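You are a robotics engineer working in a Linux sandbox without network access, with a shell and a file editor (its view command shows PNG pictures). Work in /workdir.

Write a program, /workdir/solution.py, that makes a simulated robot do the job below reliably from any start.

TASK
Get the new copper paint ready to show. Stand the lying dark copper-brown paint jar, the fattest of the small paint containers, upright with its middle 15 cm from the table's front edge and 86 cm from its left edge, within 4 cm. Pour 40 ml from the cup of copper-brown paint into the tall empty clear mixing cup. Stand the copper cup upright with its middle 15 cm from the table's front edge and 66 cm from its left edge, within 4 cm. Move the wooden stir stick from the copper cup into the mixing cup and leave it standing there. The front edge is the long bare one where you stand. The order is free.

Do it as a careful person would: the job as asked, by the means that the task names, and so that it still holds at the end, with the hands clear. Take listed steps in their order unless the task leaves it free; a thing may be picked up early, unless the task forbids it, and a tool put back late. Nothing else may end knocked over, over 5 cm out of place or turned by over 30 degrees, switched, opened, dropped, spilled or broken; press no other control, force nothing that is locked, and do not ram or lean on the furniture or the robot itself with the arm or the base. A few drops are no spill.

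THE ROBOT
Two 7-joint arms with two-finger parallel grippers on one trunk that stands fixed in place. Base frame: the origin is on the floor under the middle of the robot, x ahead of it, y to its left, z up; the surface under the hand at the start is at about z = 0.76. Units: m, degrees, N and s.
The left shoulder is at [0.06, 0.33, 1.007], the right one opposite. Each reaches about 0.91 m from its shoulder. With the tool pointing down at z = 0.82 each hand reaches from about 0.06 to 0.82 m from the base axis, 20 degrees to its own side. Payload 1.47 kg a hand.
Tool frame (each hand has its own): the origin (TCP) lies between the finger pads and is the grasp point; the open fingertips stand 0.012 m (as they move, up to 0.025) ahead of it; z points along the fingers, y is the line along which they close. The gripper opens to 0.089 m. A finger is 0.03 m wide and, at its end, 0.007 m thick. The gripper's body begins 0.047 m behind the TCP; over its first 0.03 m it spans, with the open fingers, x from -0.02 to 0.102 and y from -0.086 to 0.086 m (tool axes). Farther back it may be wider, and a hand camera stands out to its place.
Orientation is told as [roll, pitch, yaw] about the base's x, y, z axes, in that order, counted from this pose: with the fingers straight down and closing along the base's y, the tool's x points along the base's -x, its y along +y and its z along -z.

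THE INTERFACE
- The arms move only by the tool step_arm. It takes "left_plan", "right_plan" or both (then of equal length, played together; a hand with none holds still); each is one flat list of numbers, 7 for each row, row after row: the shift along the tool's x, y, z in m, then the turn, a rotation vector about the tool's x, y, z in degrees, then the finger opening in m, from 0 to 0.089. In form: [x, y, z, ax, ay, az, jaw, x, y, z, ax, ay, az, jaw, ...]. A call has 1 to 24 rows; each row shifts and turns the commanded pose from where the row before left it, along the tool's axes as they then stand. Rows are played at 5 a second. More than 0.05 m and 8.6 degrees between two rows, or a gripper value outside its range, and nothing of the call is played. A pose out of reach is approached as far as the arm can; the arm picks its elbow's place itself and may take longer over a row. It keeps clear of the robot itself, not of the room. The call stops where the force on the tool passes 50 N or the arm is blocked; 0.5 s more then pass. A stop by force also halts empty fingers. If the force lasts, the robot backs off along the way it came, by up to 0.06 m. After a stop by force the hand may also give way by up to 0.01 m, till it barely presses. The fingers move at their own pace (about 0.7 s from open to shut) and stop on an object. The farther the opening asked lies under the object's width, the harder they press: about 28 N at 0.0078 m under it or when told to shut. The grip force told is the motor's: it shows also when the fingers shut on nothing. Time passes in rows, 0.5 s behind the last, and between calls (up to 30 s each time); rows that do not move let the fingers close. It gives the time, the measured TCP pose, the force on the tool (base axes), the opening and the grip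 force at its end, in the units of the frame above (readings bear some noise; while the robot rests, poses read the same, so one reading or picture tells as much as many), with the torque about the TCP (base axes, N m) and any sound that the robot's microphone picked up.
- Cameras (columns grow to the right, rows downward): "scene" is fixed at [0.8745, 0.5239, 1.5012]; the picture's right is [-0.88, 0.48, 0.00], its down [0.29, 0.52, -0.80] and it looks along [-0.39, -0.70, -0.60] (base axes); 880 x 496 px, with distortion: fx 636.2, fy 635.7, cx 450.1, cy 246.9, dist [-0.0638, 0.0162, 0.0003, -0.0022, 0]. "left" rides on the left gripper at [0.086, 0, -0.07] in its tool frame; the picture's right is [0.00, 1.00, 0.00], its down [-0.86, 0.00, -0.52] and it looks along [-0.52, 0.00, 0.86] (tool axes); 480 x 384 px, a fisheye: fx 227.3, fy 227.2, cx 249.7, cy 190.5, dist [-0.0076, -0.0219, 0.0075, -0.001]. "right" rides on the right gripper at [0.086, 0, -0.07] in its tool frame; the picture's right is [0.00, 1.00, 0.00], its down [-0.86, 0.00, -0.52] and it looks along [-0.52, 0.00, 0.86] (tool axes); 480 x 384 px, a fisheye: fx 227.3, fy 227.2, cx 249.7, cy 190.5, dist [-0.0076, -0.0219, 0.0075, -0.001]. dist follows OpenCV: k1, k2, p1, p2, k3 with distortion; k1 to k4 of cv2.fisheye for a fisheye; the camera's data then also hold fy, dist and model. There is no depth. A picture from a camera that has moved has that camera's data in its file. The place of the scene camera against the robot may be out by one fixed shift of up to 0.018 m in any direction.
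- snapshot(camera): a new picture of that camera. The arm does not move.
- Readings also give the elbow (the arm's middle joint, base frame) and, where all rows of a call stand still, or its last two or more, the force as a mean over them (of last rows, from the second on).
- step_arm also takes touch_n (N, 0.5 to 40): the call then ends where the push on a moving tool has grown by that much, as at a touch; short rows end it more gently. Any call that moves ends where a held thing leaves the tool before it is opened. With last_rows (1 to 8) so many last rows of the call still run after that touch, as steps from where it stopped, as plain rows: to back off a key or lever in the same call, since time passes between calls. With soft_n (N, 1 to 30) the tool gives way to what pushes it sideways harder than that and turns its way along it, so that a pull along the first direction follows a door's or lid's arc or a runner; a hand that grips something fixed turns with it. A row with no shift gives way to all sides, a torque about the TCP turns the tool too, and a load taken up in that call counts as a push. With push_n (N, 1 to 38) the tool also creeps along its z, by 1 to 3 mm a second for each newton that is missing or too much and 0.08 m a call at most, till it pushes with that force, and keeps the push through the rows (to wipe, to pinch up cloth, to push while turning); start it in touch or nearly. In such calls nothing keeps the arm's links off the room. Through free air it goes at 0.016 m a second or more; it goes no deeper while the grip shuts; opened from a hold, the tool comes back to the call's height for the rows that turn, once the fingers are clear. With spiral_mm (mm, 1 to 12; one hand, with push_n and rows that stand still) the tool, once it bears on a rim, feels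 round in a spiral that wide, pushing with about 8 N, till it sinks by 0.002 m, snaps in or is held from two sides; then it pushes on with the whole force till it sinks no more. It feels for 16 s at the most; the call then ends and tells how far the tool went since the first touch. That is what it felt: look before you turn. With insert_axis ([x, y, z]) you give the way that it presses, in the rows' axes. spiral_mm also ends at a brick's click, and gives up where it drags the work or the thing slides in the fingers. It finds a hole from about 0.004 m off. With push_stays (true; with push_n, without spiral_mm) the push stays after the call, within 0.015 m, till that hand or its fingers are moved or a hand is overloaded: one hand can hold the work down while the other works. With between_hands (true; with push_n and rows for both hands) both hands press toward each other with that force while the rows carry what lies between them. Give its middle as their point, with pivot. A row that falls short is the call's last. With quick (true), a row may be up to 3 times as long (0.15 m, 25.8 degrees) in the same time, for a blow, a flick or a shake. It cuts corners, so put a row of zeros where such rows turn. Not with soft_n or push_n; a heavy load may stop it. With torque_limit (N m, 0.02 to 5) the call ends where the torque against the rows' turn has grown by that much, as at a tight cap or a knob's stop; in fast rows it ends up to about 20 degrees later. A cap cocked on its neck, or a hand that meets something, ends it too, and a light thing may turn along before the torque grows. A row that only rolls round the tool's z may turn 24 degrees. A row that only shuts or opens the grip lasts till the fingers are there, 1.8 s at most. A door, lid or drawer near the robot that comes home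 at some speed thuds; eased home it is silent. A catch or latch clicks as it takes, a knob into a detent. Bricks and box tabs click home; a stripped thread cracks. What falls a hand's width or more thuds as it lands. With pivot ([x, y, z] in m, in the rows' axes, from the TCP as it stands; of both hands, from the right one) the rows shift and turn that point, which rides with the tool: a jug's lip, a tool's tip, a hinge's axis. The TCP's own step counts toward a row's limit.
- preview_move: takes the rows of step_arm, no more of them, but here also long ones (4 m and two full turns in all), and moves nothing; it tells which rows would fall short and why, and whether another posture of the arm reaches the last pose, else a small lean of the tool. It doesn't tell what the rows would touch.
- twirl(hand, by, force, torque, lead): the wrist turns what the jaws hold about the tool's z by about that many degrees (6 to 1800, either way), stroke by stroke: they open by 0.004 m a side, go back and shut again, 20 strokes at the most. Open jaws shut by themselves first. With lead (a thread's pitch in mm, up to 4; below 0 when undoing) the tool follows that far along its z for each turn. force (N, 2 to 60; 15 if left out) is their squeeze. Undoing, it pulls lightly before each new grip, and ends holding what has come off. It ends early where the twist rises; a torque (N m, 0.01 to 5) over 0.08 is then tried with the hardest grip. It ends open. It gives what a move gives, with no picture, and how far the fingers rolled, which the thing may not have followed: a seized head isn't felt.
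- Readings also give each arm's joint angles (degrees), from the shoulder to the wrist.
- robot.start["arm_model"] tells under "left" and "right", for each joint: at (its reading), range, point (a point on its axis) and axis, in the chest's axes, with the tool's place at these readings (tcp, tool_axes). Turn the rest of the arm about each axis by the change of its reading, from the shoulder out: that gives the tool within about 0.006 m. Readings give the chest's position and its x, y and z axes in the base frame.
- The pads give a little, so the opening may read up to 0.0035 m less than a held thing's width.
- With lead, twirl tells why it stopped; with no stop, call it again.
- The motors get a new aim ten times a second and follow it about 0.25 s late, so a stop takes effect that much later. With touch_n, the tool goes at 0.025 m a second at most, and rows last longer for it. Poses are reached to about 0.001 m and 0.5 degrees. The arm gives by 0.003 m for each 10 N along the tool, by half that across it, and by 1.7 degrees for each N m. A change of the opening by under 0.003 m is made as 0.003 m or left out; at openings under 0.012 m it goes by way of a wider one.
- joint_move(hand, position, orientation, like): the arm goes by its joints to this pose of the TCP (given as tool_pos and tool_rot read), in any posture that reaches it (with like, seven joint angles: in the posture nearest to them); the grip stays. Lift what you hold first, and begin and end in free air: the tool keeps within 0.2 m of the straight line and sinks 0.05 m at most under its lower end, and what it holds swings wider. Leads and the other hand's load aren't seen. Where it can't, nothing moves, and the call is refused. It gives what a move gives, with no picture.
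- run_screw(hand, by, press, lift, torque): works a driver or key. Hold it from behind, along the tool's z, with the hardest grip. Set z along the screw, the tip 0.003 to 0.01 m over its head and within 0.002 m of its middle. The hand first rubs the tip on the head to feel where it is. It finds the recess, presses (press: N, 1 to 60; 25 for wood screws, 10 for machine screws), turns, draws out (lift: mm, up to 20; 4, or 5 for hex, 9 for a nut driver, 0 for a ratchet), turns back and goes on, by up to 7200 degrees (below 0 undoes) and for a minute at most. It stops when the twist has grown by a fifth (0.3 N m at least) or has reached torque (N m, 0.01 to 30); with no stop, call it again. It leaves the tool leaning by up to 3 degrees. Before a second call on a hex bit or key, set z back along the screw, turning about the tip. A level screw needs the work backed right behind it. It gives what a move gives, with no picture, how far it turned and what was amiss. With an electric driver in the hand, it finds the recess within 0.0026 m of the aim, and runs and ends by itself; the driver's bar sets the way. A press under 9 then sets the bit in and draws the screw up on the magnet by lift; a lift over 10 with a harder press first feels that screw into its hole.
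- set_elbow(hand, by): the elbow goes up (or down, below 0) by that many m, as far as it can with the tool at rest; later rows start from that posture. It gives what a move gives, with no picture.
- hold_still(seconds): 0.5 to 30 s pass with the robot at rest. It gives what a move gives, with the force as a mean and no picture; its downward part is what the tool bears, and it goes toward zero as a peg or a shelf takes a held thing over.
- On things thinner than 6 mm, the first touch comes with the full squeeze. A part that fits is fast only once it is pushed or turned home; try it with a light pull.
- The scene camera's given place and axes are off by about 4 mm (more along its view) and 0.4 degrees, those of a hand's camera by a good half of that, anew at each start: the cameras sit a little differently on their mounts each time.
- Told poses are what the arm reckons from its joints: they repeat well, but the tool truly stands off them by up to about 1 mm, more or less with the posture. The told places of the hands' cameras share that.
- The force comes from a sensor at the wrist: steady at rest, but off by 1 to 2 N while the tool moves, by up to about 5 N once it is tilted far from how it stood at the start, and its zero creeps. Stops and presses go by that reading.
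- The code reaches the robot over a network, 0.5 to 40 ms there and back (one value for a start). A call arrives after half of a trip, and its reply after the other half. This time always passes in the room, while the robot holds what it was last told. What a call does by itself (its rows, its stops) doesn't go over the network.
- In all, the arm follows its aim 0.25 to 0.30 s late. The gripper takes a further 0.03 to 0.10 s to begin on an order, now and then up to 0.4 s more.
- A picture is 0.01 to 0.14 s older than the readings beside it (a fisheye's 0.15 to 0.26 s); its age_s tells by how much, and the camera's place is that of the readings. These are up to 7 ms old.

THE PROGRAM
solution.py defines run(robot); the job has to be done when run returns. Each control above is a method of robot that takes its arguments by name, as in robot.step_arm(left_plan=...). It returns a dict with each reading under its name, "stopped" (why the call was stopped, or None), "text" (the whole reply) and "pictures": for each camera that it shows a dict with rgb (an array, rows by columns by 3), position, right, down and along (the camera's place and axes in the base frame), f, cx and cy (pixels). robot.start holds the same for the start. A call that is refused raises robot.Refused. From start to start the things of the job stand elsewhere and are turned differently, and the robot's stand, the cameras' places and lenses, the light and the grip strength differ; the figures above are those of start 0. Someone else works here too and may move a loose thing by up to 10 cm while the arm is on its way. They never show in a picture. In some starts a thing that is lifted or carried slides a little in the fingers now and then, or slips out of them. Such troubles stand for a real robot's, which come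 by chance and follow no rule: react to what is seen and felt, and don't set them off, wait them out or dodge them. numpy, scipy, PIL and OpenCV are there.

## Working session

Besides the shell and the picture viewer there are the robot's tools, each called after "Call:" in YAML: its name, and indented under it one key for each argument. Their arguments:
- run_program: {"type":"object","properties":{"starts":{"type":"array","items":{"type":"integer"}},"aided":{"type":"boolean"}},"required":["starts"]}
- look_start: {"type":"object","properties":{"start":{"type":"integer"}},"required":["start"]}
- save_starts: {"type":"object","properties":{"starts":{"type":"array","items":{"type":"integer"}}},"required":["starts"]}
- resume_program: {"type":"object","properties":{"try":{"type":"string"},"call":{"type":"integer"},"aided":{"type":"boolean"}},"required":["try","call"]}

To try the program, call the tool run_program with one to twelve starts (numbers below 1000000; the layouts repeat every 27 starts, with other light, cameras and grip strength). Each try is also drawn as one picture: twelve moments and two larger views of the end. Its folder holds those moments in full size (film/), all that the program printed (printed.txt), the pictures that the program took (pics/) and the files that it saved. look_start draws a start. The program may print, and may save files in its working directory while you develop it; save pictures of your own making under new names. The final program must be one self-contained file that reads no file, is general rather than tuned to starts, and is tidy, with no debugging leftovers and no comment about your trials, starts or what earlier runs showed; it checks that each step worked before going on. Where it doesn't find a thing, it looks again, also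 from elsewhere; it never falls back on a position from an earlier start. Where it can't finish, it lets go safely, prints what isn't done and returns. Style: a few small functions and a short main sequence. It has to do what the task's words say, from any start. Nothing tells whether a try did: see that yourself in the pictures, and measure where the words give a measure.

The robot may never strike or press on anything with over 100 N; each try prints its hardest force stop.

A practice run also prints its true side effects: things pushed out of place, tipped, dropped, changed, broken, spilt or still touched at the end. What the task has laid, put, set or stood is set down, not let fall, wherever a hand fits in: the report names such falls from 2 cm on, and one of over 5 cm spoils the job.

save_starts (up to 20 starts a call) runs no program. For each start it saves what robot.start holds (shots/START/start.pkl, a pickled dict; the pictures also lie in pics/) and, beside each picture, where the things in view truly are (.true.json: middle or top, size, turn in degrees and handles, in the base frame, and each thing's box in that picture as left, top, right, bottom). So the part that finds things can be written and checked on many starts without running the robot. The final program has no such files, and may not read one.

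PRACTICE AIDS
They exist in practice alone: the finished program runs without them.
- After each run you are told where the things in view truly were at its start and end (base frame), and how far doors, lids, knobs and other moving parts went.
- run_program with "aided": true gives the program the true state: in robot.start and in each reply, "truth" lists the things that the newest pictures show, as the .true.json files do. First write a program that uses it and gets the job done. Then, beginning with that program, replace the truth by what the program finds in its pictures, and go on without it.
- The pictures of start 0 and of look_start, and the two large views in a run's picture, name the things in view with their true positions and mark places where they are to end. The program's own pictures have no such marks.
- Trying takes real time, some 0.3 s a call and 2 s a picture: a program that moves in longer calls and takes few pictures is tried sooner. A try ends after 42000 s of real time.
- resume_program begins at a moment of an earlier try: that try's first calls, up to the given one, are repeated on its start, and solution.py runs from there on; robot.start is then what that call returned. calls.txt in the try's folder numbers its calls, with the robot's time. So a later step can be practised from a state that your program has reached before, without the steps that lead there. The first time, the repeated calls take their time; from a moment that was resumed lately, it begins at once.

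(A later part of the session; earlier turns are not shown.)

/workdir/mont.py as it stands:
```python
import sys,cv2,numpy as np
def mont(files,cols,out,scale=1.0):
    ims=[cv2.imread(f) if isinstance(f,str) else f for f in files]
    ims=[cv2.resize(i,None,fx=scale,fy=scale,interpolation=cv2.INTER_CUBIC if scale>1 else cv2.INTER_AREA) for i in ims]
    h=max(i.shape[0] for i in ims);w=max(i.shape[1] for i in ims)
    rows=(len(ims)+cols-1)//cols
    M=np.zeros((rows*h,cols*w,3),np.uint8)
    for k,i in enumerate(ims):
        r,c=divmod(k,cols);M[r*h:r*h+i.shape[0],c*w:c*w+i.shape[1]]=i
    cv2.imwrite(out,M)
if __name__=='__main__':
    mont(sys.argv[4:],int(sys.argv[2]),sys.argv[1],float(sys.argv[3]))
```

```bash
cd /workdir; cat dev/s2.py
```

```text
# ---------------------------------------------------------------- moving

class Arm:
    """One arm with its gripper and its camera."""

    def __init__(self, robot, side):
        self.robot, self.side, self.reply = robot, side, robot.start
        mirror = [1, 1 if side == "left" else -1, 1]
        self.shoulder = np.array([0.06, 0.33, 1.007]) * mirror
        self.home = np.array([0.44, 0.38, 1.1]) * mirror, aim(0, 28)
        self.jaw, self.camera_shift = OPEN, np.zeros(3)
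        self.taken = None  # where the held thing was picked up: position, axes, opening
        self.least_width = 0.0
        self.picture, self.seen = None, {}

    def read(self, name):
        return np.array(self.reply[f"{self.side}_{name}"])

    @property
    def position(self):
        return self.read("tool_pos")

    @property
    def axes(self):
        return Rotation.from_euler("xyz", self.read("tool_rot"), degrees=True).as_matrix() @ TOOL_DOWN

    def outward(self, point):
        return bearing(spot(point) - self.shoulder)

    def facing(self, pose):
        """The pose's heading or its opposite, whichever points away from the shoulder."""
        return pose[2] + 180 * (heading(pose[2]) @ heading(self.outward(pose)) < 0)

    def reaching(self, point, head, part, lean=10):
        """The most upright tool pose within reach that brings a part of the hand to a point."""
        for lean in range(lean, 61):
            axes = aim(head, lean)
            position = point - axes @ part
            x, y, z = (self.shoulder - position) @ axes
            if np.hypot(np.hypot(x, y) - 0.076, z + 0.247) < 0.625:  # from shoulder to wrist
                break
        return position, axes

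    def follow(self, poses, **options):
        """Play tool poses as rows; tells whether something stopped the arm."""
        rows = [[*((there - here) @ axes), *Rotation.from_matrix(axes.T @ turned).as_rotvec(degrees=True), self.jaw]
                for (here, axes), (there, turned) in zip([(self.position, self.axes)] + poses, poses)]
        for first in range(0, len(rows), 24):
            plan = np.ravel(rows[first:first + 24]).tolist()
            self.reply = self.robot.step_arm(**{f"{self.side}_plan": plan}, **options)
            stopped = self.reply["stopped"] or ""
            if self.taken and ("left the tool" in stopped or self.read("grip_width") < self.least_width):
                self.taken = None
                raise Trouble("the held thing slipped out of the fingers")
            if stopped:
                return True
        return False

    def line(self, position, axes, step):
        here, start = self.position, self.axes
        swing = Rotation.from_matrix(axes @ start.T).as_rotvec(degrees=True)
        count = int(max(np.linalg.norm(position - here) / step, np.linalg.norm(swing) / 7)) + 1
        return [(here + (position - here) * part, turn(swing, part) @ start) for part in np.arange(1, count + 1) / count]

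    def arrive(self, poses, **options):
        """Follow poses, and make sure that the last one is reached."""
        if self.follow(poses, **options):
            raise Trouble(f"the {self.side} hand met something: {self.reply['stopped']}")
        if np.linalg.norm(self.position - poses[-1][0]) > 0.008 or abs(self.axes - poses[-1][1]).max() > 0.08:
            raise Trouble(f"the {self.side} hand fell short of {poses[-1][0].round(2)}")

    def move(self, position, axes, step=0.015, **options):
        self.arrive(self.line(position, axes, step), **options)

    def travel(self, position, axes):
        """Go to a pose by way of a height that clears the things on the table."""
        step = 0.025 if self.taken else 0.045
        if self.position[2] < TRAVEL_Z - 0.02:
            self.follow(self.line(spot(self.position) + UP * TRAVEL_Z, self.axes, step))
        if position[2] < TRAVEL_Z - 0.02:
            self.move(spot(position) + UP * TRAVEL_Z, axes, step)
        if np.linalg.norm(self.position - position) > 0.004 or abs(self.axes - axes).max() > 0.03:
            self.move(position, axes, step)

    def set_jaw(self, jaw):
        self.jaw = jaw
        self.follow([(self.position, self.axes)])

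    def grasp(self, jaws, width, margin):
        """Close by these openings on a thing, and check by its width that it is held."""
        opening = self.jaw
        for jaw in jaws:
            self.set_jaw(jaw)
        if abs(self.read("grip_width") - width) > margin:
            self.release(opening)
            raise Trouble("the fingers did not close on the thing")
        self.taken, self.least_width = (self.position, self.axes, opening), width - margin

    def release(self, jaw):
        self.taken = None
        self.set_jaw(jaw)
        self.follow(self.line(self.position - self.axes[:, 2] * 0.07, self.axes, 0.015))

    def touch_down(self, position, axes):
        """Lower the hand to about this pose, until it or its load meets the table."""
        self.move(position + UP * 0.025, axes, 0.02)
        if not self.follow(self.line(position - UP * 0.015, axes, 0.003), touch_n=3.5):
            raise Trouble("the table was not felt")
        if self.position[2] > position[2] + 0.021:
            raise Trouble("something lies in the way")

    def put_back(self):
        """Set a held thing down where it was picked up."""
        position, axes, opening = self.taken
        for stage in ((spot(self.position) + UP * position[2] + LIFT, self.axes), (position + LIFT, axes)):
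            self.follow(self.line(*stage, 0.025))
        self.follow(self.line(position, axes, 0.008), touch_n=4)
        self.release(opening)

    def park(self):
        self.travel(*self.home)

    def unfold(self):
        """Go home by the joints, with the wrist in mid range, and check the camera's mount."""
        position, axes = self.home
        self.reply = self.robot.joint_move(
            hand=self.side, position=position.tolist(), like=[0, -20, 0, 110, 0, 90, 0],
            orientation=Rotation.from_matrix(axes @ TOOL_DOWN).as_euler("xyz", degrees=True).tolist())
        self.set_jaw(OPEN)
        self.camera_shift += camera_shift(self.look(), self.position, self.axes)

    def look(self):
        data = self.robot.snapshot(camera=self.side)["pictures"][self.side]
        self.picture = Picture(data, self.axes @ self.camera_shift)
        return self.picture

    def look_down(self, where, z):
        if not self.taken:
            self.jaw = OPEN
        self.travel(*self.reaching(spot(where) + UP * z, self.outward(where), CAMERA))
        return self.look()

    def locate(self, find, z=CLOSE_VIEW_Z):
        """Look where a thing was last seen, then all around, until it shows from straight above."""
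        views = [(where, WIDE_VIEW_Z) for where in LOOKOUTS[self.side]]
        for view in ([(self.seen[find], z)] if find in self.seen else []) + views:
            for _ in range(3):
                found = find(self.look_down(*view))
                if found is None or apart(found, self.shoulder) > 0.88:
                    break
                if view[1] == z and apart(found, view[0]) < 0.03:
                    self.seen[find] = found
                    return found
                view = found, z
        raise Trouble(f"cannot {find.__name__.replace('_', ' ')}")


# ---------------------------------------------------------------- the stick

def stick_in_cup(cup, direction, lean):
    """The middle and the axes (z along it, y across its face) of a stick standing in a cup."""
    return spot(cup) + turn(UP, direction) @ STICK_MIDDLE, turn(UP, direction) @ turn([0, 1, 0], lean)


def take_standing_stick(arm, cup, stick):
    middle, frame = stick_in_cup(stick, stick[2], STICK_LEAN)
    across = arm.facing(stick + [0, 0, 90]) - stick[2]
    position, axes = middle + frame[:, 2] * 0.072, frame @ aim(across, 22)
    arm.jaw = 0.03
    arm.travel(position + frame[:, 2] * 0.06, axes)
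    if not cup_stands_at(arm.look(), cup):
        raise Trouble("the copper cup has moved")
    arm.move(position, axes)
    arm.grasp([0.0], 0.002, 0.0013)
    return middle, frame


def take_fallen_stick(arm):
    stick = arm.locate(find_lying_stick)
    middle, frame = spot(stick) + UP * TABLE_Z, turn(UP, stick[2]) @ turn([0, 1, 0], 90)
    end, head = middle + frame[:, 2] * 0.058, arm.facing(stick)
    arm.jaw = 0.034
    arm.travel(*arm.reaching(end + LIFT * 1.1, head, FINGERTIPS, lean=0))
    arm.touch_down(*arm.reaching(end, head, FINGERTIPS, lean=0))
    arm.grasp([0.012], 0.017, 0.004)
    return middle, frame


def stick_is_moved(job):
    job.right.park()
    cup = job.left.locate(find_mixing_cup)
    return find_standing_stick(job.left.picture, cup) is not None


def move_stick(job):
    """Stand the stick in the mixing cup, leaning away from where the paint will be poured."""
    arm = job.left
    cup = arm.locate(find_copper_cup)
    stick = find_standing_stick(arm.picture, cup)
    middle, frame = take_fallen_stick(arm) if stick is None else take_standing_stick(arm, cup, stick)
    offset, grip = (arm.position - middle) @ frame, frame.T @ arm.axes
    arm.follow(arm.line(arm.position + LIFT, arm.axes, 0.02))
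    cup = arm.seen[find_mixing_cup]
    for _ in range(ATTEMPTS):
        middle, frame = stick_in_cup(cup, -120, STICK_LEAN - 4)
        frame = max(frame, frame @ turn(UP, 180), key=lambda f: (f @ grip)[:, 2] @ (heading(arm.outward(cup)) - UP))
        position, axes = middle + frame @ offset + UP * 0.005, frame @ grip
        arm.travel(position + LIFT, axes)
        if cup_stands_at(arm.look(), cup):
            arm.move(position, axes)
            return arm.release(0.024)
        cup = arm.locate(find_mixing_cup, WIDE_VIEW_Z)
    raise Trouble("the mixing cup does not stay in its place")


# ---------------------------------------------------------------- the paint and its cup

CUP_LEAN, POUR_HEAD = 63, -80
SETTLING_ML = 1.5  # running paint heaps up in the middle, so its edge reads this much low
RIM_IN_TOOL = np.array([0.009, 0, 0.037]) @ aim(0, CUP_LEAN)  # the middle of the held cup's rim


def cup_pose(cup):
    """The tool pose that holds, from the side, a cup standing at this spot."""
    axes = aim(np.interp(cup[0], [0.4, 0.62], [-105, -65]), CUP_LEAN)
    return spot(cup) + UP * RIM_Z - axes @ RIM_IN_TOOL, axes


def pour_pose(mixing_cup, tilt):
    """The tool pose that tips the held cup sideways, with its lip over the mixing cup."""
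    tipping = turn(heading(POUR_HEAD), -tilt)
    axes = tipping @ aim(POUR_HEAD, CUP_LEAN)
    lip = mixing_cup - heading(POUR_HEAD + 45) * 0.006 + UP * (RIM_Z + np.interp(tilt, [0, 40, 62], [0.15, 0.085, 0.037]))
    return lip - tipping @ heading(POUR_HEAD + 90) * RIM_RADIUS - axes @ RIM_IN_TOOL, axes


def take_cup(arm, cup):
    position, axes = cup_pose(cup)
    back = -spot(axes[:, 2])
    arm.travel(position - axes[:, 2] * 0.08, axes)
    if not cup_stands_at(arm.look(), cup):
        raise Trouble("the copper cup has moved")
    arm.move(position, axes)
    arm.grasp([0.072, 0.0578], 0.063, 0.0048)
    arm.move(position + UP * 0.012 + back * 0.016, axes, 0.01)
    arm.move(position + LIFT + back * 0.045, axes, 0.02)


def put_cup(arm, goal):
    position, axes = cup_pose(goal)
    arm.move(position + LIFT, axes, 0.02)
    arm.touch_down(position, axes)
    arm.release(OPEN)
    arm.seen[find_copper_cup] = goal


def watch_cup(arm, cup):
    """Bring the camera low beside the cup, where it sees the level through the wall."""
    axes = aim(-105, -42)
    arm.travel(cup + heading(-105) * 0.135 + UP * RIM_Z, axes)
    arm.move(cup + heading(-105) * 0.085 + UP * (TABLE_Z + 0.065), axes)


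def measure_paint(job, cup, wait):
    job.robot.hold_still(seconds=wait)
    seen = cup_from_side(job.right.look(), cup)
    if seen is None:
        raise Trouble("the mixing cup has moved")
    job.poured = paint_ml(job.right.picture, seen)


def tip_cup(arm, cup, start, end):
    tilts = np.linspace(start, end, int(abs(end - start) / 3) + 3)[1:]
    arm.arrive([pour_pose(cup, tilt) for tilt in tilts])
    return end


def dose(job, cup):
    """Tip the held cup by ever smaller steps until the level, with what still runs, is right."""
    job.left.travel(*pour_pose(cup, 0))
    measure_paint(job, cup, 0.5)
    tilt, step = 0, 48
    try:
        while tilt + step < 100:
            before = job.poured
            tilt = tip_cup(job.left, cup, tilt, tilt + step)
            measure_paint(job, cup, 2.5)
            rise = max(job.poured - before, 0)
            missing = POUR_ML - job.poured - SETTLING_ML
            if missing < 0.3 * rise + 0.8:
                break
            step = np.clip((missing - 1.3 * rise) / 5, 0.3 if rise > 0.7 else 0.8, 3)
    finally:
        tip_cup(job.left, cup, tilt, 0)
    measure_paint(job, cup, 1.0)


def paint_is_poured(job):
    return job.poured > POUR_ML - POUR_TOLERANCE_ML


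def pour_paint(job):
    mixing_cup = job.left.locate(find_mixing_cup)
    copper_cup = job.left.locate(find_copper_cup)
    if find_standing_stick(job.left.picture, copper_cup) is not None:
        raise Trouble("the stick would fall out of the copper cup")
    watch_cup(job.right, mixing_cup)
    measure_paint(job, mixing_cup, 0.5)
    if not paint_is_poured(job):
        take_cup(job.left, copper_cup)
        dose(job, mixing_cup)
        put_cup(job.left, job.cup_goal)
    job.right.release(OPEN)


def cup_is_placed(job):
    job.right.park()
    return apart(job.left.locate(find_copper_cup), job.cup_goal) < 0.025


def place_cup(job):
    take_cup(job.left, job.left.seen[find_copper_cup])
    put_cup(job.left, job.cup_goal)


# ---------------------------------------------------------------- the jar

JAR_HEAD, JAR_LEAN = 105, 54
JAR_IN_TOOL = np.array([0.009, 0, -0.008]) @ aim(0, JAR_LEAN)  # the middle of the jar held to stand


def jar_pose(middle, lean):
    axes = aim(JAR_HEAD, lean)
    return middle - axes @ JAR_IN_TOOL, axes


def find_jar(picture):
    jar = find_standing_jar(picture)
    return find_lying_jar(picture) if jar is None else jar


def take_lying_jar(arm, jar):
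    """Slip the fingers down between the jar and its neighbours, grip and lift; gives the grip."""
    def over(height):
        grip = spot(jar) + heading(jar[2]) * 0.012 + heading(jar[2] + 90) * (left - right) / 2
        return arm.reaching(grip + UP * (TABLE_Z + JAR_RADIUS - 0.003 + height), arm.facing(jar), FINGERTIPS)
    left, right = (np.clip(room_beside(arm.picture, jar, side) - 0.0085, 0, 0.01) for side in (1, -1))
    arm.jaw = 2 * JAR_RADIUS + max(left + right, 0.005)
    arm.travel(*over(0.15))
    arm.move(*over(0.055), 0.03)
    expected, jar = jar, find_lying_jar(arm.look())
    if jar is None or apart(jar, expected) > 0.01 or heading(jar[2]) @ heading(expected[2]) < 0.98:
        raise Trouble("the jar has moved")
    arm.move(*over(0.02))
    arm.move(*over(0), 0.004, touch_n=15)
    arm.grasp([0.04], 2 * JAR_RADIUS, 0.005)
    grip = turn(UP, -jar[2]) @ (arm.position - spot(jar)) * [1, 0, 1], turn(UP, -jar[2]) @ arm.axes
    arm.arrive([over(height) for height in np.linspace(0.01, 0.16, 10)])
    return grip


def jar_is_placed(job):
    job.left.park()
    jar = job.right.locate(find_jar)
    return find_standing_jar(job.right.picture) is not None and apart(jar, job.jar_goal) < 0.025


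def place_jar(job):
    """Lay the jar on the bare table, where the hand can take it from the cap's side; then stand it up."""
    arm, jar = job.right, job.right.seen[find_jar]
    standing = UP * (TABLE_Z + JAR_LENGTH / 2)
    if find_standing_jar(arm.picture) is None:
        offset, axes = (turn(UP, JAR_HEAD) @ part for part in take_lying_jar(arm, jar))
        rest = arm.seen[find_jar] = job.jar_goal + [0.06, -0.12, 0]
        arm.move(rest + offset + LIFT, axes, 0.03)
        arm.touch_down(rest + offset, axes)
        if arm.facing(jar) != jar[2]:  # held the other way round: it is taken anew from here
            return arm.release(0.06)
        arm.taken = None
        arm.set_jaw(0.06)
        arm.move(*jar_pose(rest + UP * (TABLE_Z + JAR_RADIUS), JAR_LEAN - 90))
    else:
        position, axes = jar_pose(jar + standing, JAR_LEAN)
        arm.travel(position - axes[:, 2] * 0.07, axes)
        arm.move(position, axes)
    arm.grasp([0.04], 2 * JAR_RADIUS, 0.005)
    arm.move(arm.position + UP * 0.05, arm.axes)
    position, axes = jar_pose(job.jar_goal + standing, JAR_LEAN)
    arm.move(position + UP * 0.035, axes)
    arm.touch_down(position, axes)
    arm.release(OPEN)
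    arm.seen[find_jar] = job.jar_goal


# ---------------------------------------------------------------- the job

class Job:
    def __init__(self, robot):
        self.robot, self.left, self.right = robot, Arm(robot, "left"), Arm(robot, "right")
        self.jar_goal = self.cup_goal = None
        self.poured = 0.0

    def back_off(self):
        """Put down whatever is held and bring both hands clear."""
        for arm in (self.left, self.right):
            try:
                if arm.taken:
                    arm.put_back()
                arm.park()
            except (Trouble, self.robot.Refused) as why:
                print(f"While backing off: {why}")

    def ensure(self, is_done, act):
        """Act until a check shows the step done; tells whether it is."""
        for attempts_left in range(ATTEMPTS, -1, -1):
            try:
                if is_done(self):
                    return True
                if attempts_left:
                    act(self)
            except (Trouble, self.robot.Refused) as why:
                print(f"{act.__name__}: {why}")
                self.back_off()
        return False


def table_is_measured(job):
    return job.cup_goal is not None


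def measure_table(job):
    job.left.unfold()
    job.right.unfold()
    for where in [(0.36, 0.42), (0.32, 0.6), (0.45, 0.3)]:
        corner = find_corner(job.left.look_down(where, WIDE_VIEW_Z))
        if corner is not None:
            goals = np.array([[front, -left, 0] for front, left in (JAR_GOAL, CUP_GOAL)])
            job.jar_goal, job.cup_goal = placed(goals, corner)
            return


STEPS = [("standing the stir stick in the mixing cup", stick_is_moved, move_stick),
         ("pouring the paint", paint_is_poured, pour_paint),
         ("standing the copper cup in its place", cup_is_placed, place_cup),
         ("standing the copper jar in its place", jar_is_placed, place_jar)]


def run(robot):
    job, undone = Job(robot), [name for name, _, _ in STEPS]
    if job.ensure(table_is_measured, measure_table):
        for _ in ("do the steps", "see that they still hold"):
            undone = [name for name, is_done, act in STEPS if not job.ensure(is_done, act)]
    job.back_off()
    if job.poured > POUR_ML + POUR_TOLERANCE_ML:
        undone.append("pouring no more than was asked")
    print(f"Paint in the mixing cup: {job.poured:.0f} ml.")
    print("Not done: " + "; ".join(undone) if undone else "All done.")
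```

```bash
cd /workdir; cat dev/dbg.py dev/weigh.py dev/ed.py lg.py gz.py pv.py; ls runs/012_start13 | head -80; cat dev/s1.py dev/s2.py > solution.py
```

```text
# ======== dev wrapper
import pickle as _pk
def _log(*a):
    with open('log.txt','a') as f: print(*a,file=f)
_N=[0]; _SEEN={}
def _wrap():
    import sys
    f0=Arm.follow
    def follow(s,poses,**kw):
        try: return f0(s,poses,**kw)
        finally:
            fr=sys._getframe(1); names=[]
            while fr and len(names)<6 and fr.f_code.co_name!='ensure': names.append(fr.f_code.co_name); fr=fr.f_back
            names=[n for n in names if n not in('arrive','move','g')]
            _log(f't={s.reply["time"]}',s.side,'<'.join(names[:3]),poses[-1][0].round(3),'err mm',((s.position-poses[-1][0])*1e3).round(1),'q',s.read('joint angles').round(),'F',s.read('force'),'w',s.read('grip_width'),s.read('finger_force'),s.reply['stopped'] or '',s.reply.get('sound',''))
    Arm.follow=follow
    def look(s):
        r=s.robot.snapshot(camera=s.side); d=r['pictures'][s.side]; s.picture=Picture(d,s.axes@s.camera_shift)
        _pk.dump(dict(d,shift=s.axes@s.camera_shift,truth=r.get('truth')),open(f'p{_N[0]:02d}_{s.side}.pkl','wb')); _log('PIC',_N[0],s.side); _N[0]+=1
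        for t in r.get('truth') or []:
            if 'centre' in t and 'yaw' in t and 'riser' not in t['name'] and 'cap' not in t['name']:
                o=_SEEN.get(t['name'])
                if o and np.linalg.norm(np.subtract(o['centre'],t['centre']))>0.0025: _log('CHG',t['name'],o['centre'],'->',t['centre'],t['yaw'],t.get('tilt'))
                _SEEN[t['name']]=t
        return s.picture
    Arm.look=look
    def w(n):
        f=globals()[n]
        def g(*a):
            v=f(*a); _log('SEE',n,None if v is None else np.round(v*1.0,4)); return v
        g.__name__=n; globals()[n]=g
    for n in 'camera_shift find_corner find_mixing_cup find_copper_cup cup_stands_at find_standing_stick find_lying_stick find_lying_jar find_standing_jar room_beside cup_from_side paint_ml tip_cup'.split():
        if n in globals(): w(n)
    np.set_printoptions(suppress=True,linewidth=200)
_wrap()

def _weigh(job,tag,back):
    job.left.park(); a=job.right; a.seen[find_mixing_cup]=job.left.seen[find_mixing_cup]; cup=a.locate(find_mixing_cup)
    sc=job.jar_goal+[0.25,-0.55,0]; R=aim(-10,63)
    P=lambda c,dz: spot(c)+UP*(RIM_Z+dz)-R@RIM_IN_TOOL
    def carry(p,q):
        a.travel(p-R[:,2]*0.08,R); a.move(p,R); a.grasp([0.072,0.057],0.063,0.006); a.move(p+LIFT,R,0.02)
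        a.move(spot(p+q)/2*[0,1,0]+[0.48,0,p[2]]+LIFT,R,0.025); a.move(q+LIFT,R,0.025); a.touch_down(q,R); a.release(OPEN)
    carry(P(cup,0),P(sc,0.018))
    a.travel(*a.reaching(sc+[-0.12,0,1.04],0,CAMERA,lean=25)); job.robot.hold_still(seconds=2); pic=a.look()
    import cv2
    t=np.arange(-0.05,0.05,0.0004); g=grid(-t[50:200],-t,0.78)[:,:,0]+sc+[-0.1,0,0]
    cv2.imwrite(f'scale_{tag}.png',np.dstack([pic.at(pic.data['rgb'][...,k],g) for k in(2,1,0)]).astype(np.uint8))
    if back: carry(P(sc,0.018),P(cup,0))
    a.park()
def run(robot):
    global POUR_ML
    POUR_ML=[12,40,24,40,12,46][int(abs(robot.start['left_tool_pos'][0])*1e4)%6]; print('target',POUR_ML)
    job=Job(robot); job.ensure(table_is_measured,measure_table); job.ensure(*STEPS[0][1:])
    _weigh(job,'a',True)
    for n,c,a in STEPS[1:]: print(n,job.ensure(c,a))
    print('poured',job.poured); _weigh(job,'b',False)
class Ed:
    def __init__(s,f): s.f=f; s.t=open(f).read()
    def rep(s,a,b):
        assert s.t.count(a)==1,(s.t.count(a),a)
        s.t=s.t.replace(a,b)
    def between(s,a,b,new):
        i=s.t.index(a); j=s.t.index(b,i) if b else len(s.t); s.t=s.t[:i]+new+s.t[j:]
    def save(s): open(s.f,'w').write(s.t)
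import sys,re
for f in sys.argv[2:]:
    print('==',f); pour=[]
    for l in open(f+'/log.txt'):
        l=re.sub(' +',' ',l).strip()
        m=re.search(r'err mm \[(.*?)\]',l)
        if 'SEE tip_cup' in l: pour.append(f'@{float(l.split()[-1]):.1f}')
        elif 'SEE paint_ml' in l: pour.append(f'{float(l.split()[-1]):.1f}')
        elif m and max(abs(float(v)) for v in m.group(1).split())>4 and 'touch_down' not in l: print(l[:190])
        elif re.search(sys.argv[1],l): print(l[:190])
    print(re.sub(r'(@[\d.]+ 0.0 )+','',' '.join(pour))); print(open(f+'/printed.txt').read().strip().replace('\n',' | '))
import sys,re,pickle,cv2,numpy as np
from mont import mont
ims=[]
for R in sys.argv[2:]:
    L=open(R+'/log.txt').read().splitlines(); o=[]
    for l in L:
        if l.startswith('PIC'): n=int(l.split()[1])
        if 'SEE paint_ml' in l: o.append((n,float(l.split()[-1])))
    for n,v in o[-int(sys.argv[1]):]:
        im=cv2.resize(pickle.load(open(f'{R}/p{n:02d}_right.pkl','rb'))['rgb'][175:245,208:292,::-1],None,fx=3.5,fy=3.5,interpolation=cv2.INTER_CUBIC)[::-1,::-1].copy()
        cv2.putText(im,f'{R[9:]} {v:.1f}',(2,14),0,0.5,(0,255,255),1); ims.append(im)
mont(ims,6,'v/a.png')
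import sys,pickle,glob,cv2,numpy as np,os
from mont import mont
out,cols,scale=sys.argv[1],int(sys.argv[2]),float(sys.argv[3])
ims=[]
for f in sys.argv[4:]:
    im=np.ascontiguousarray(pickle.load(open(f,'rb'))['rgb'][...,::-1]) if f.endswith('pkl') else cv2.imread(f)
    if im.shape[1]>500 and cols>2: im=cv2.resize(im,(480,270),interpolation=cv2.INTER_AREA)
    cv2.putText(im,f.replace('runs/','').replace('pics/','')[:-4],(2,14),0,0.5,(0,255,255),1); ims.append(im)
mont(ims,cols,out,scale)
calls.txt
film
film.png
log.txt
p00_left.pkl
p01_right.pkl
p02_left.pkl
p03_left.pkl
p04_left.pkl
p05_left.pkl
p06_left.pkl
p07_left.pkl
p08_left.pkl
p09_left.pkl
p10_right.pkl
p11_right.pkl
p12_left.pkl
p13_left.pkl
p14_right.pkl
p15_left.pkl
p16_right.pkl
p17_right.pkl
p18_right.pkl
p19_right.pkl
p20_right.pkl
p21_right.pkl
p22_right.pkl
p23_right.pkl
p24_right.pkl
p25_right.pkl
p26_right.pkl
p27_left.pkl
p28_right.pkl
p29_right.pkl
p30_right.pkl
p31_right.pkl
p32_right.pkl
p33_right.pkl
pics
printed.txt
scale_a.png
scale_b.png
solution.py
```

```bash
cd /workdir; cat runs/012_start13/printed.txt; awk '/PIC 26/,0' runs/012_start13/log.txt | sed 's/  */ /g' | cut -c1-200
```

```text
target 24
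pouring the paint True
standing the copper cup in its place True
standing the copper jar in its place True
poured 26.326741084927242
PIC 26 right
CHG copper paint cup [0.456, -0.037, 0.902] -> [0.473, -0.034, 0.956] -105.0 1
SEE cup_from_side [ 0.5107 -0.0281 0. ]
SEE paint_ml 26.3267
t=181.6 left put_cup<pour_paint [0.337 0.055 0.963] err mm [0. 0. 0.1] q [ 17. -14. -2. 148. 69. 71. -131.] F [ 0. 0.1 -0.4] w 0.0612 11.1 
t=183.5 left touch_down<put_cup<pour_paint [0.337 0.055 0.838] err mm [ 0.7 -0.3 0.1] q [ 17. 8. -1. 148. 79. 65. -153.] F [ 0.3 0.2 -0.4] w 0.0612 10.7 
t=186.4 left touch_down<put_cup<pour_paint [0.337 0.055 0.798] err mm [-0.2 0.1 12.1] q [ 17. 13. -1. 146. 81. 65. -158.] F [ 0. 0. -0.4] w 0.0612 11.3 stopped in row 12 (left hand): the force on the 
t=187.6 left set_jaw<release<put_cup [0.337 0.055 0.81 ] err mm [0. 0. 0.] q [ 17. 14. -1. 146. 81. 65. -157.] F [-0.1 0.1 0.3] w 0.0884 0.1 
t=189.3 left release<put_cup<pour_paint [0.353 0.116 0.842] err mm [-0.4 0.5 0.7] q [ 11. 8. -7. 147. 69. 71. -153.] F [0.2 0.1 0.1] w 0.0884 0.0 
t=190.1 right set_jaw<release<pour_paint [ 0.491 -0.111 0.826] err mm [-0.6 0.4 0.5] q [ 118. -47. -108. 143. -29. 8. 130.] F [ 0.4 -0.6 0.3] w 0.0888 0.1 
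t=191.6 right release<pour_paint [ 0.479 -0.155 0.879] err mm [-0.7 0.1 -0.1] q [ 98. -49. -92. 147. -26. 20. 128.] F [ 0.3 -0.2 0.2] w 0.0888 0.1 
t=192.6 right travel<park<cup_is_placed [ 0.478 -0.155 0.961] err mm [ 0.9 -0.5 0.8] q [ 89. -51. -76. 143. -23. 33. 133.] F [ 0.5 -0.6 0.2] w 0.0888 0.1 
t=196.8 right travel<park<cup_is_placed [ 0.44 -0.38 1.1 ] err mm [ 0. -0.6 -1.2] q [ 71. -73. -42. 135. -60. 86. 39.] F [ 0.5 -0.3 0.3] w 0.0888 0.0 
t=198.1 left travel<look_down<locate [0.353 0.116 0.961] err mm [-0.9 0. -0.2] q [ 10. -12. -7. 146. 61. 79. -134.] F [0.1 0.1 0.1] w 0.0884 0.0 
t=201.1 left travel<look_down<locate [0.284 0.099 0.977] err mm [-0. -0.2 -0.6] q [ -2. -51. 39. 149. 35. 67. -30.] F [ 0.4 -0.3 0.1] w 0.0884 0.0 
PIC 27 left
CHG copper paint cup [0.473, -0.034, 0.956] -> [0.333, 0.044, 0.804] -130.0 0
SEE find_copper_cup [0.3335 0.0467 0. ]
t=203.7 left travel<park<jar_is_placed [0.44 0.38 1.1 ] err mm [0.4 0.7 0.9] q [-32. -42. 16. 139. 22. 56. -26.] F [0.5 0.2 0. ] w 0.0884 0.0 
t=205.7 right travel<look_down<locate [ 0.649 -0.214 1.107] err mm [1.4 0.4 0.6] q [142. -46. -90. 71. -52. 94. 26.] F [ 0.7 -0.3 0. ] w 0.0888 0.1 
PIC 28 right
SEE find_standing_jar None
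SEE find_lying_jar [ 0.7889 -0.1934 0.9908]
t=207.6 right travel<look_down<locate [ 0.718 -0.207 0.977] err mm [ 0.4 -0.6 -0.7] q [ 150. -58. -101. 70. -61. 83. 27.] F [ 0.5 -0.6 0.1] w 0.0888 0.1 
PIC 29 right
SEE find_standing_jar None
SEE find_lying_jar [ 0.7907 -0.1922 1.8807]
SEE find_standing_jar None
SEE find_standing_jar None
SEE room_beside 0.0085
SEE room_beside 0.0145
t=209.2 right travel<take_lying_jar<place_jar [ 0.796 -0.195 0.954] err mm [-0.9 -1.2 0.6] q [ 163. -64. -109. 53. -68. 76. 31.] F [ 0.6 -0.7 0.2] w 0.0556 0.1 
t=210.6 right take_lying_jar<place_jar [ 0.797 -0.195 0.859] err mm [ 0.5 0.5 -0.1] q [ 164. -72. -112. 52. -70. 73. 31.] F [ 0.6 -0.7 0.6] w 0.0556 0.1 
PIC 30 right
SEE find_lying_jar [ 0.7907 -0.1909 1.0451]
t=212.0 right take_lying_jar<place_jar [ 0.798 -0.194 0.824] err mm [ 0.3 -0. -0.8] q [ 165. -75. -113. 52. -71. 71. 32.] F [ 0.5 -0.6 0.3] w 0.0556 0.1 
t=213.6 right take_lying_jar<place_jar [ 0.798 -0.194 0.804] err mm [-0.5 0.8 0.2] q [ 165. -77. -114. 52. -71. 70. 33.] F [ 0.5 -0.5 0.3] w 0.0556 0.0 
t=214.5 right set_jaw<grasp<take_lying_jar [ 0.797 -0.193 0.805] err mm [ 0.7 -0.5 0.2] q [ 165. -76. -114. 52. -72. 69. 33.] F [ 0.2 -0.2 0.3] w 0.0512 27.5 
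t=217.1 right take_lying_jar<place_jar [ 0.796 -0.194 0.964] err mm [0.5 0.3 0.6] q [ 165. -65. -108. 49. -68. 79. 30.] F [ 0.6 -0.6 -1.1] w 0.0512 27.8 
t=220.7 right place_jar [ 0.393 -0.266 0.955] err mm [-0.4 0.3 -3.2] q [ 91. -79. -62. 138. -52. 91. -50.] F [ 0.7 -0.6 -1.1] w 0.0512 28.4 
t=222.7 right touch_down<place_jar [ 0.393 -0.266 0.83 ] err mm [ 0.6 -0.4 0.9] q [ 89. -82. -81. 146. -69. 80. -50.] F [ 0.4 -0.3 -0.9] w 0.0512 27.7 
t=225.4 right touch_down<place_jar [ 0.393 -0.266 0.79 ] err mm [ 0.7 0.5 13.7] q [ 89. -83. -86. 147. -73. 78. -50.] F [ 0.7 -0.6 0.2] w 0.0512 28.1 stopped in row 11 (right hand): the force on the t
t=226.4 right set_jaw<place_jar [ 0.394 -0.266 0.804] err mm [0. 0. 0.] q [ 89. -83. -86. 147. -73. 78. -50.] F [ 0.6 -0.5 0.1] w 0.0604 0.0 
t=228.4 right place_jar [ 0.393 -0.266 0.795] err mm [-0.5 -0.4 0.3] q [126. -54. -91. 144. -80. 96. -19.] F [ 0. -0.5 0.3] w 0.0604 0.0 
t=229.6 right set_jaw<grasp<place_jar [ 0.392 -0.266 0.795] err mm [ 0.5 0. -0.8] q [126. -55. -91. 144. -80. 95. -19.] F [ 0.6 -0.7 0.1] w 0.0508 28.4 
t=230.9 right place_jar [ 0.393 -0.266 0.844] err mm [-0.4 0.1 0.4] q [121. -54. -81. 143. -74. 100. -23.] F [ 0.6 -0.4 -1.2] w 0.0508 27.7 
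t=234.1 right place_jar [ 0.337 -0.162 0.853] err mm [ 1. 0.5 -0.3] q [ 81. -97. -97. 153. -54. 61. -62.] F [ 0.2 -0.9 -1.2] w 0.0508 28.0 
t=234.9 right touch_down<place_jar [ 0.337 -0.162 0.843] err mm [-0.9 -0.8 -0. ] q [ 81. -96. -99. 153. -55. 61. -63.] F [ 0.2 -0.7 -1. ] w 0.0508 27.7 
t=237.7 right touch_down<place_jar [ 0.337 -0.162 0.803] err mm [ 0.1 -0.1 14.3] q [ 82. -96. -104. 152. -58. 59. -65.] F [ 0.4 -0.8 0.5] w 0.0508 28.3 stopped in row 11 (right hand): the force on the
t=238.8 right set_jaw<release<place_jar [ 0.337 -0.162 0.817] err mm [0. 0. 0.] q [ 82. -96. -104. 152. -58. 59. -65.] F [ 0.4 -0.8 0. ] w 0.0888 0.0 
t=240.4 right release<place_jar [ 0.352 -0.217 0.859] err mm [-0.2 0.3 -0.1] q [ 76. -96. -94. 148. -47. 69. -70.] F [ 0.2 -0.7 0.1] w 0.0888 0.1 
t=241.6 right travel<look_down<locate [ 0.352 -0.216 0.961] err mm [-0.4 0. 0.4] q [ 79. -95. -76. 145. -34. 75. -62.] F [ 0.4 -0.8 0. ] w 0.0888 0.1 
t=244.6 right travel<look_down<locate [ 0.274 -0.193 0.977] err mm [ 0.1 0.2 -0.5] q [ 63. -61. -23. 159. -24. 72. 23.] F [ 0.9 -0.5 -0.2] w 0.0888 0.0 
PIC 31 right
CHG copper paint jar [0.792, -0.192, 0.787] -> [0.335, -0.154, 0.809] 13.0 0
SEE find_standing_jar [ 0.3354 -0.156 0. ]
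SEE find_standing_jar [ 0.3354 -0.156 0. ]
t=246.6 right travel<look_down<locate [ 0.452 -0.069 0.977] err mm [ 0.3 -0.3 0.1] q [ 80. -10. -45. 126. -9. 52. 7.] F [ 0.7 -0.9 0.1] w 0.0888 0.0 
PIC 32 right
SEE find_mixing_cup [ 0.5126 -0.0288 0. ]
t=249.4 right travel<carry<_weigh [ 0.434 -0.015 0.961] err mm [0.2 0.4 0.5] q [ 65. -3. -5. 138. -83. 58. 128.] F [ 0.9 -0.6 0. ] w 0.0888 0.0 
t=250.6 right travel<carry<_weigh [ 0.434 -0.015 0.849] err mm [0.5 0.9 2.6] q [ 67. 13. -8. 137. -92. 54. 146.] F [ 1.7 -1.8 8.9] w 0.0888 0.1 
t=252.3 right carry<_weigh<run [ 0.504 -0.027 0.813] err mm [-0.3 -1.8 -2.7] q [ 61. 25. -11. 129. -102. 50. 152.] F [ 0.7 -1.2 -0.2] w 0.0888 0.0 
t=253.3 right set_jaw<grasp<carry [ 0.503 -0.029 0.81 ] err mm [ 0.2 -0.1 1.1] q [ 61. 25. -11. 129. -102. 50. 152.] F [ 0.6 -1. -0.1] w 0.072 0.2 
t=254.8 right set_jaw<grasp<carry [ 0.504 -0.029 0.811] err mm [-0.1 0.2 0.5] q [ 61. 25. -11. 129. -102. 50. 152.] F [ 0. -1.4 2.9] w 0.0608 9.7 
t=257.0 right carry<_weigh<run [ 0.504 -0.027 0.963] err mm [ 0.5 -0.3 -0.8] q [ 60. 2. -10. 132. -89. 50. 126.] F [ 0.7 -0.9 -0.7] w 0.0608 10.1 
t=260.4 right carry<_weigh<run [ 0.48 -0.365 0.963] err mm [ 0.3 -0.7 1.3] q [ 33. -37. -44. 160. -138. 24. 120.] F [ 0.6 -1.1 0. ] w 0.0608 9.2 
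t=264.0 right carry<_weigh<run [ 0.576 -0.702 0.981] err mm [1.9 2. 0.6] q [ 79. -45. -116. 100. -148. -11. 97.] F [ 0.6 -0.8 -0.3] w 0.0608 9.6 
t=265.9 right touch_down<carry<_weigh [ 0.576 -0.702 0.856] err mm [ 1. -0.4 0.6] q [ 76. -69. -114. 103. -152. 1. 80.] F [ 0.6 -0.8 -0.2] w 0.0608 9.3 
t=268.7 right touch_down<carry<_weigh [ 0.576 -0.702 0.816] err mm [ 0.5 -0.7 15.3] q [ 76. -75. -114. 103. -152. 3. 74.] F [ 0.7 -0.7 -0.2] w 0.0608 9.7 stopped in row 11 (right hand): the force on t
t=269.6 right set_jaw<release<carry [ 0.576 -0.703 0.831] err mm [-0.7 -0.4 -0.2] q [ 76. -75. -114. 103. -152. 3. 74.] F [ 0.4 -0.8 0.3] w 0.0888 0.1 
t=271.4 right release<carry<_weigh [ 0.514 -0.692 0.863] err mm [0.3 0.3 0. ] q [ 63. -69. -111. 115. -150. 1. 73.] F [ 0.7 -0.7 0. ] w 0.0888 0.0 
t=272.5 right travel<_weigh<run [ 0.515 -0.692 0.961] err mm [-0.1 0.4 -0.2] q [ 62. -50. -108. 115. -135. -8. 75.] F [ 0.4 -1.1 -0.1] w 0.0888 0.0 
t=274.4 right travel<_weigh<run [ 0.416 -0.703 0.961] err mm [ 0.1 -1.2 0.4] q [ 106. -28. -156. 84. -168. -56. 120.] F [ 0.6 -1.2 0.2] w 0.0888 0.1 
t=275.2 right travel<_weigh<run [ 0.416 -0.703 0.94 ] err mm [-0.4 0.4 -0.3] q [ 106. -28. -156. 87. -169. -52. 120.] F [ 0.5 -0.7 0.2] w 0.0888 0.0 
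PIC 33 right
CHG copper paint cup [0.333, 0.044, 0.804] -> [0.357, 0.04, 0.79] -138.0 82
CHG empty mixing cup [0.512, -0.03, 0.806] -> [0.585, -0.705, 0.824] 72.0 0
CHG copper stir stick [0.502, -0.045, 0.83] -> [0.574, -0.719, 0.848] 141.0 31
t=278.6 right travel<park<_weigh [ 0.416 -0.703 0.961] err mm [ 0.2 0.1 -0.4] q [ 106. -27. -156. 85. -169. -55. 121.] F [ 0.4 -0.8 0. ] w 0.0888 0.1 
t=280.7 right travel<park<_weigh [ 0.44 -0.38 1.1 ] err mm [-1.6 -0.4 0.6] q [ 110. 20. -138. 109. -151. -63. 144.] F [ 0.5 -0.9 0.1] w 0.0888 0.0 
```

View /workdir/runs/012_start13/film.png

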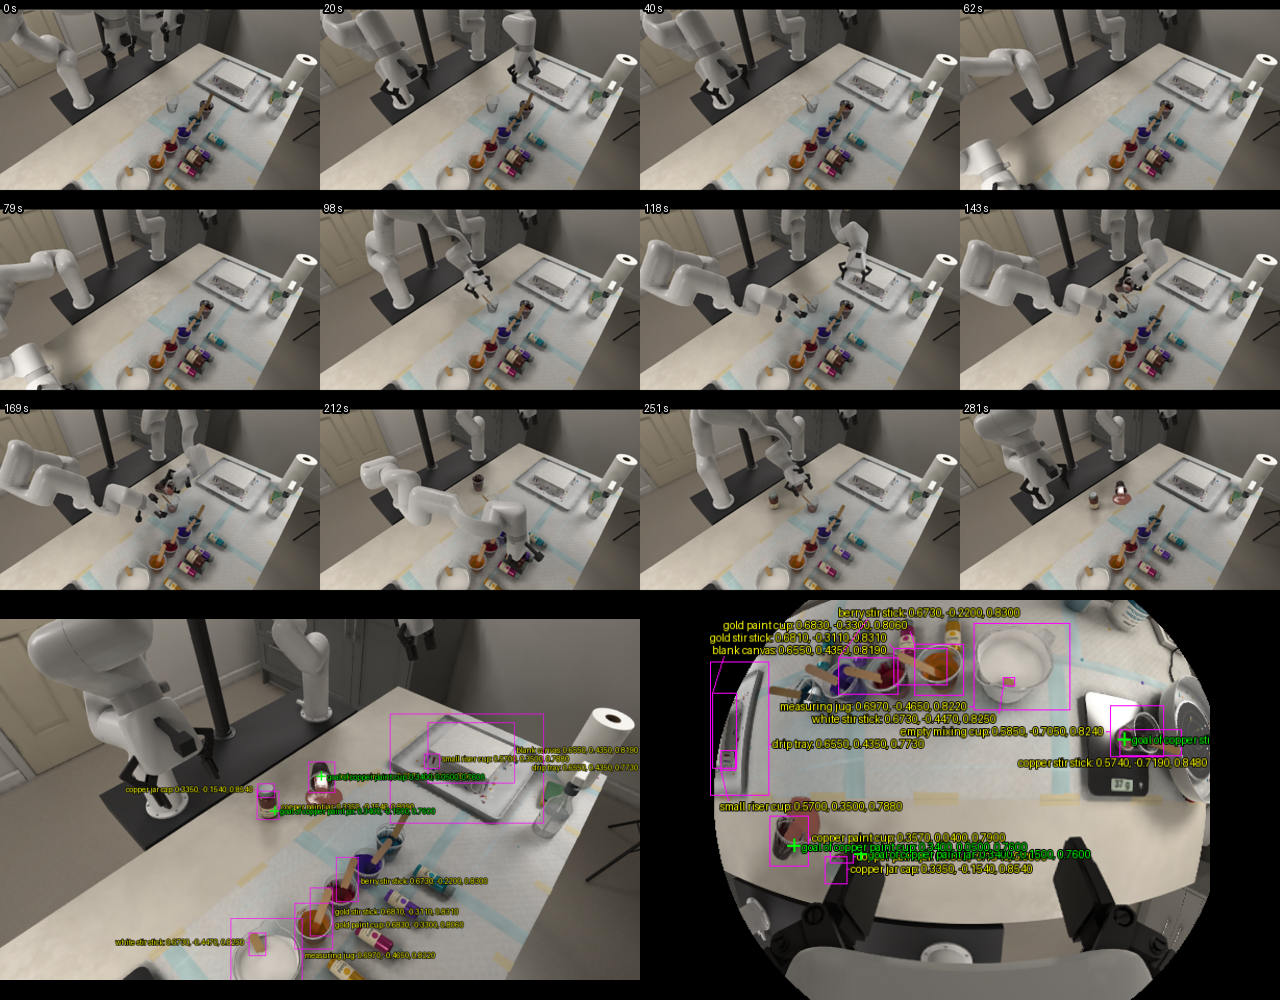

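```bash
cd /workdir; grep -E "CHG copper paint cup|travel<carry|PIC 3[0-9]" runs/012_start15/log.txt | sed 's/  */ /g' | cut -c1-170 | tail -12; python pv.py v/a.png 4 1 $(for s in 11 12 13 14 15 16 17 18; do echo runs/012_start$s/scale_a.png runs/012_start$s/scale_b.png; done); python lg.py XXXX runs/012_start1? | cut -c1-400
```

```text
CHG copper paint cup [0.44, -0.037, 0.903] -> [0.44, -0.038, 0.9] -93.0 60
CHG copper paint cup [0.44, -0.038, 0.9] -> [0.44, -0.038, 0.897] -92.0 62
CHG copper paint cup [0.441, -0.038, 0.899] -> [0.46, -0.035, 0.956] -105.0 0
CHG copper paint cup [0.46, -0.035, 0.956] -> [0.333, 0.045, 0.804] -130.0 0
PIC 30 right
PIC 31 right
PIC 32 right
PIC 33 right
t=257.8 right travel<carry<_weigh [ 0.421 -0.019 0.961] err mm [0.4 1. 0.2] q [ 61. -4. 0. 140. -82. 58. 129.] F [0.5 1.2 2.6] w 0.0888 0.1 
t=258.9 right travel<carry<_weigh [ 0.421 -0.019 0.849] err mm [-0.2 1.4 3.1] q [ 64. 11. -3. 139. -92. 56. 146.] F [ 0.1 -0.5 10. ] w 0.0888 0.0 
PIC 34 right
CHG copper paint cup [0.333, 0.045, 0.804] -> [0.379, 0.064, 0.79] -130.0 82
== runs/012_start11
0.0 0.0 @58.5 8.1 @0.0 9.6
target 12 | pouring the paint True | standing the copper cup in its place True | standing the copper jar in its place True | poured 9.559668917235632
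== runs/012_start12
0.0 0.0 @64.8 10.7 @0.0 14.4
target 12 | pouring the paint True | standing the copper cup in its place True | standing the copper jar in its place True | poured 14.358167512358573
== runs/012_start13
0.0 0.0 @66.0 16.2 @66.3 20.1 @66.6 22.8 @0.0 26.3
target 24 | pouring the paint True | standing the copper cup in its place True | standing the copper jar in its place True | poured 26.326741084927242
== runs/012_start14
0.0 0.0 @60.6 10.3 @0.0 11.4
target 12 | pouring the paint True | standing the copper cup in its place True | standing the copper jar in its place True | poured 11.39002428356858
== runs/012_start15
0.0 0.0 @60.0 12.5 @62.0 21.2 @63.1 26.3 @64.2 31.2 @64.5 34.0 @64.8 39.5 @0.0 40.3
target 40 | pouring the paint True | standing the copper cup in its place True | standing the copper jar in its place True | poured 40.3283716032244
== runs/012_start16
0.0 0.0 @58.5 3.5 @59.0 9.2 @0.0 12.1
target 12 | pouring the paint True | standing the copper cup in its place True | standing the copper jar in its place True | poured 12.1274827902698
== runs/012_start17
0.0 0.0 @58.5 7.4 @58.8 11.0 @0.0 12.5
target 12 | pouring the paint True | standing the copper cup in its place True | standing the copper jar in its place True | poured 12.497354405249068
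== runs/012_start18
0.0 0.0 @64.8 9.9 @0.0 12.9
target 12 | pouring the paint True | standing the copper cup in its place True | standing the copper jar in its place True | poured 12.867988641844997
```

View /workdir/v/a.png

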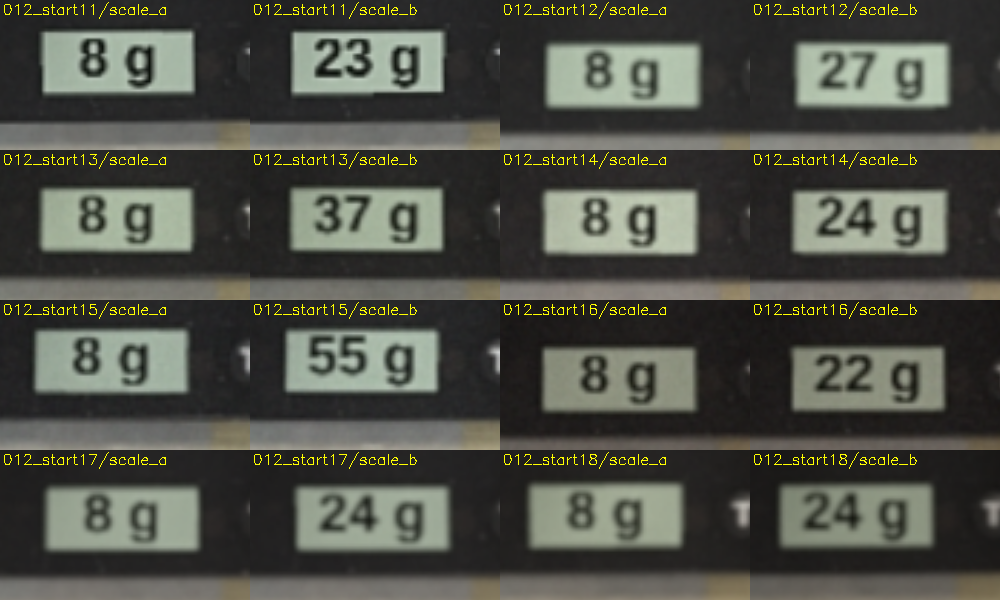

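```bash
cd /workdir
ls runs; for d in runs/010_*; do echo == $d; tail -12 $d/printed.txt | cut -c1-220; done | head -80; ls dev
```

```text
002_start1
004_start0
005_start0
006_start0
007_start3
008_start0
009_start1
009_start10
009_start2
009_start22
009_start25
009_start3
009_start4
009_start5
009_start6
009_start7
009_start8
009_start9
010_start7
011_start7
012_start11
012_start12
012_start13
012_start14
012_start15
012_start16
012_start17
012_start18
== runs/010_start7
    if not cup_stands_at(arm.look(), cup):
           ~~~~~~~~~~~~~^^^^^^^^^^^^^^^^^
  File "solution.py", line 794, in g
    v=f(*a); _log('SEE',n,None if v is None else np.round(v,4)); return v
                                                 ~~~~~~~~^^^^^
    return _wrapfunc(a, 'round', decimals=decimals, out=out)
    return _wrapit(obj, method, *args, **kwds)
    result = getattr(arr, method)(*args, **kwds)
numpy._core._exceptions._UFuncOutputCastingError: Cannot cast ufunc 'multiply' output from dtype('float64') to dtype('bool') with casting rule 'same_kind'
SH.pkl
base.py
cam.py
dbg.py
e1.py
e2.py
e3.py
e4.py
e5.py
ed.py
fing.py
ik.py
s1.py
s2.py
t1.py
t2.py
tv.py
v1.py
weigh.py
```

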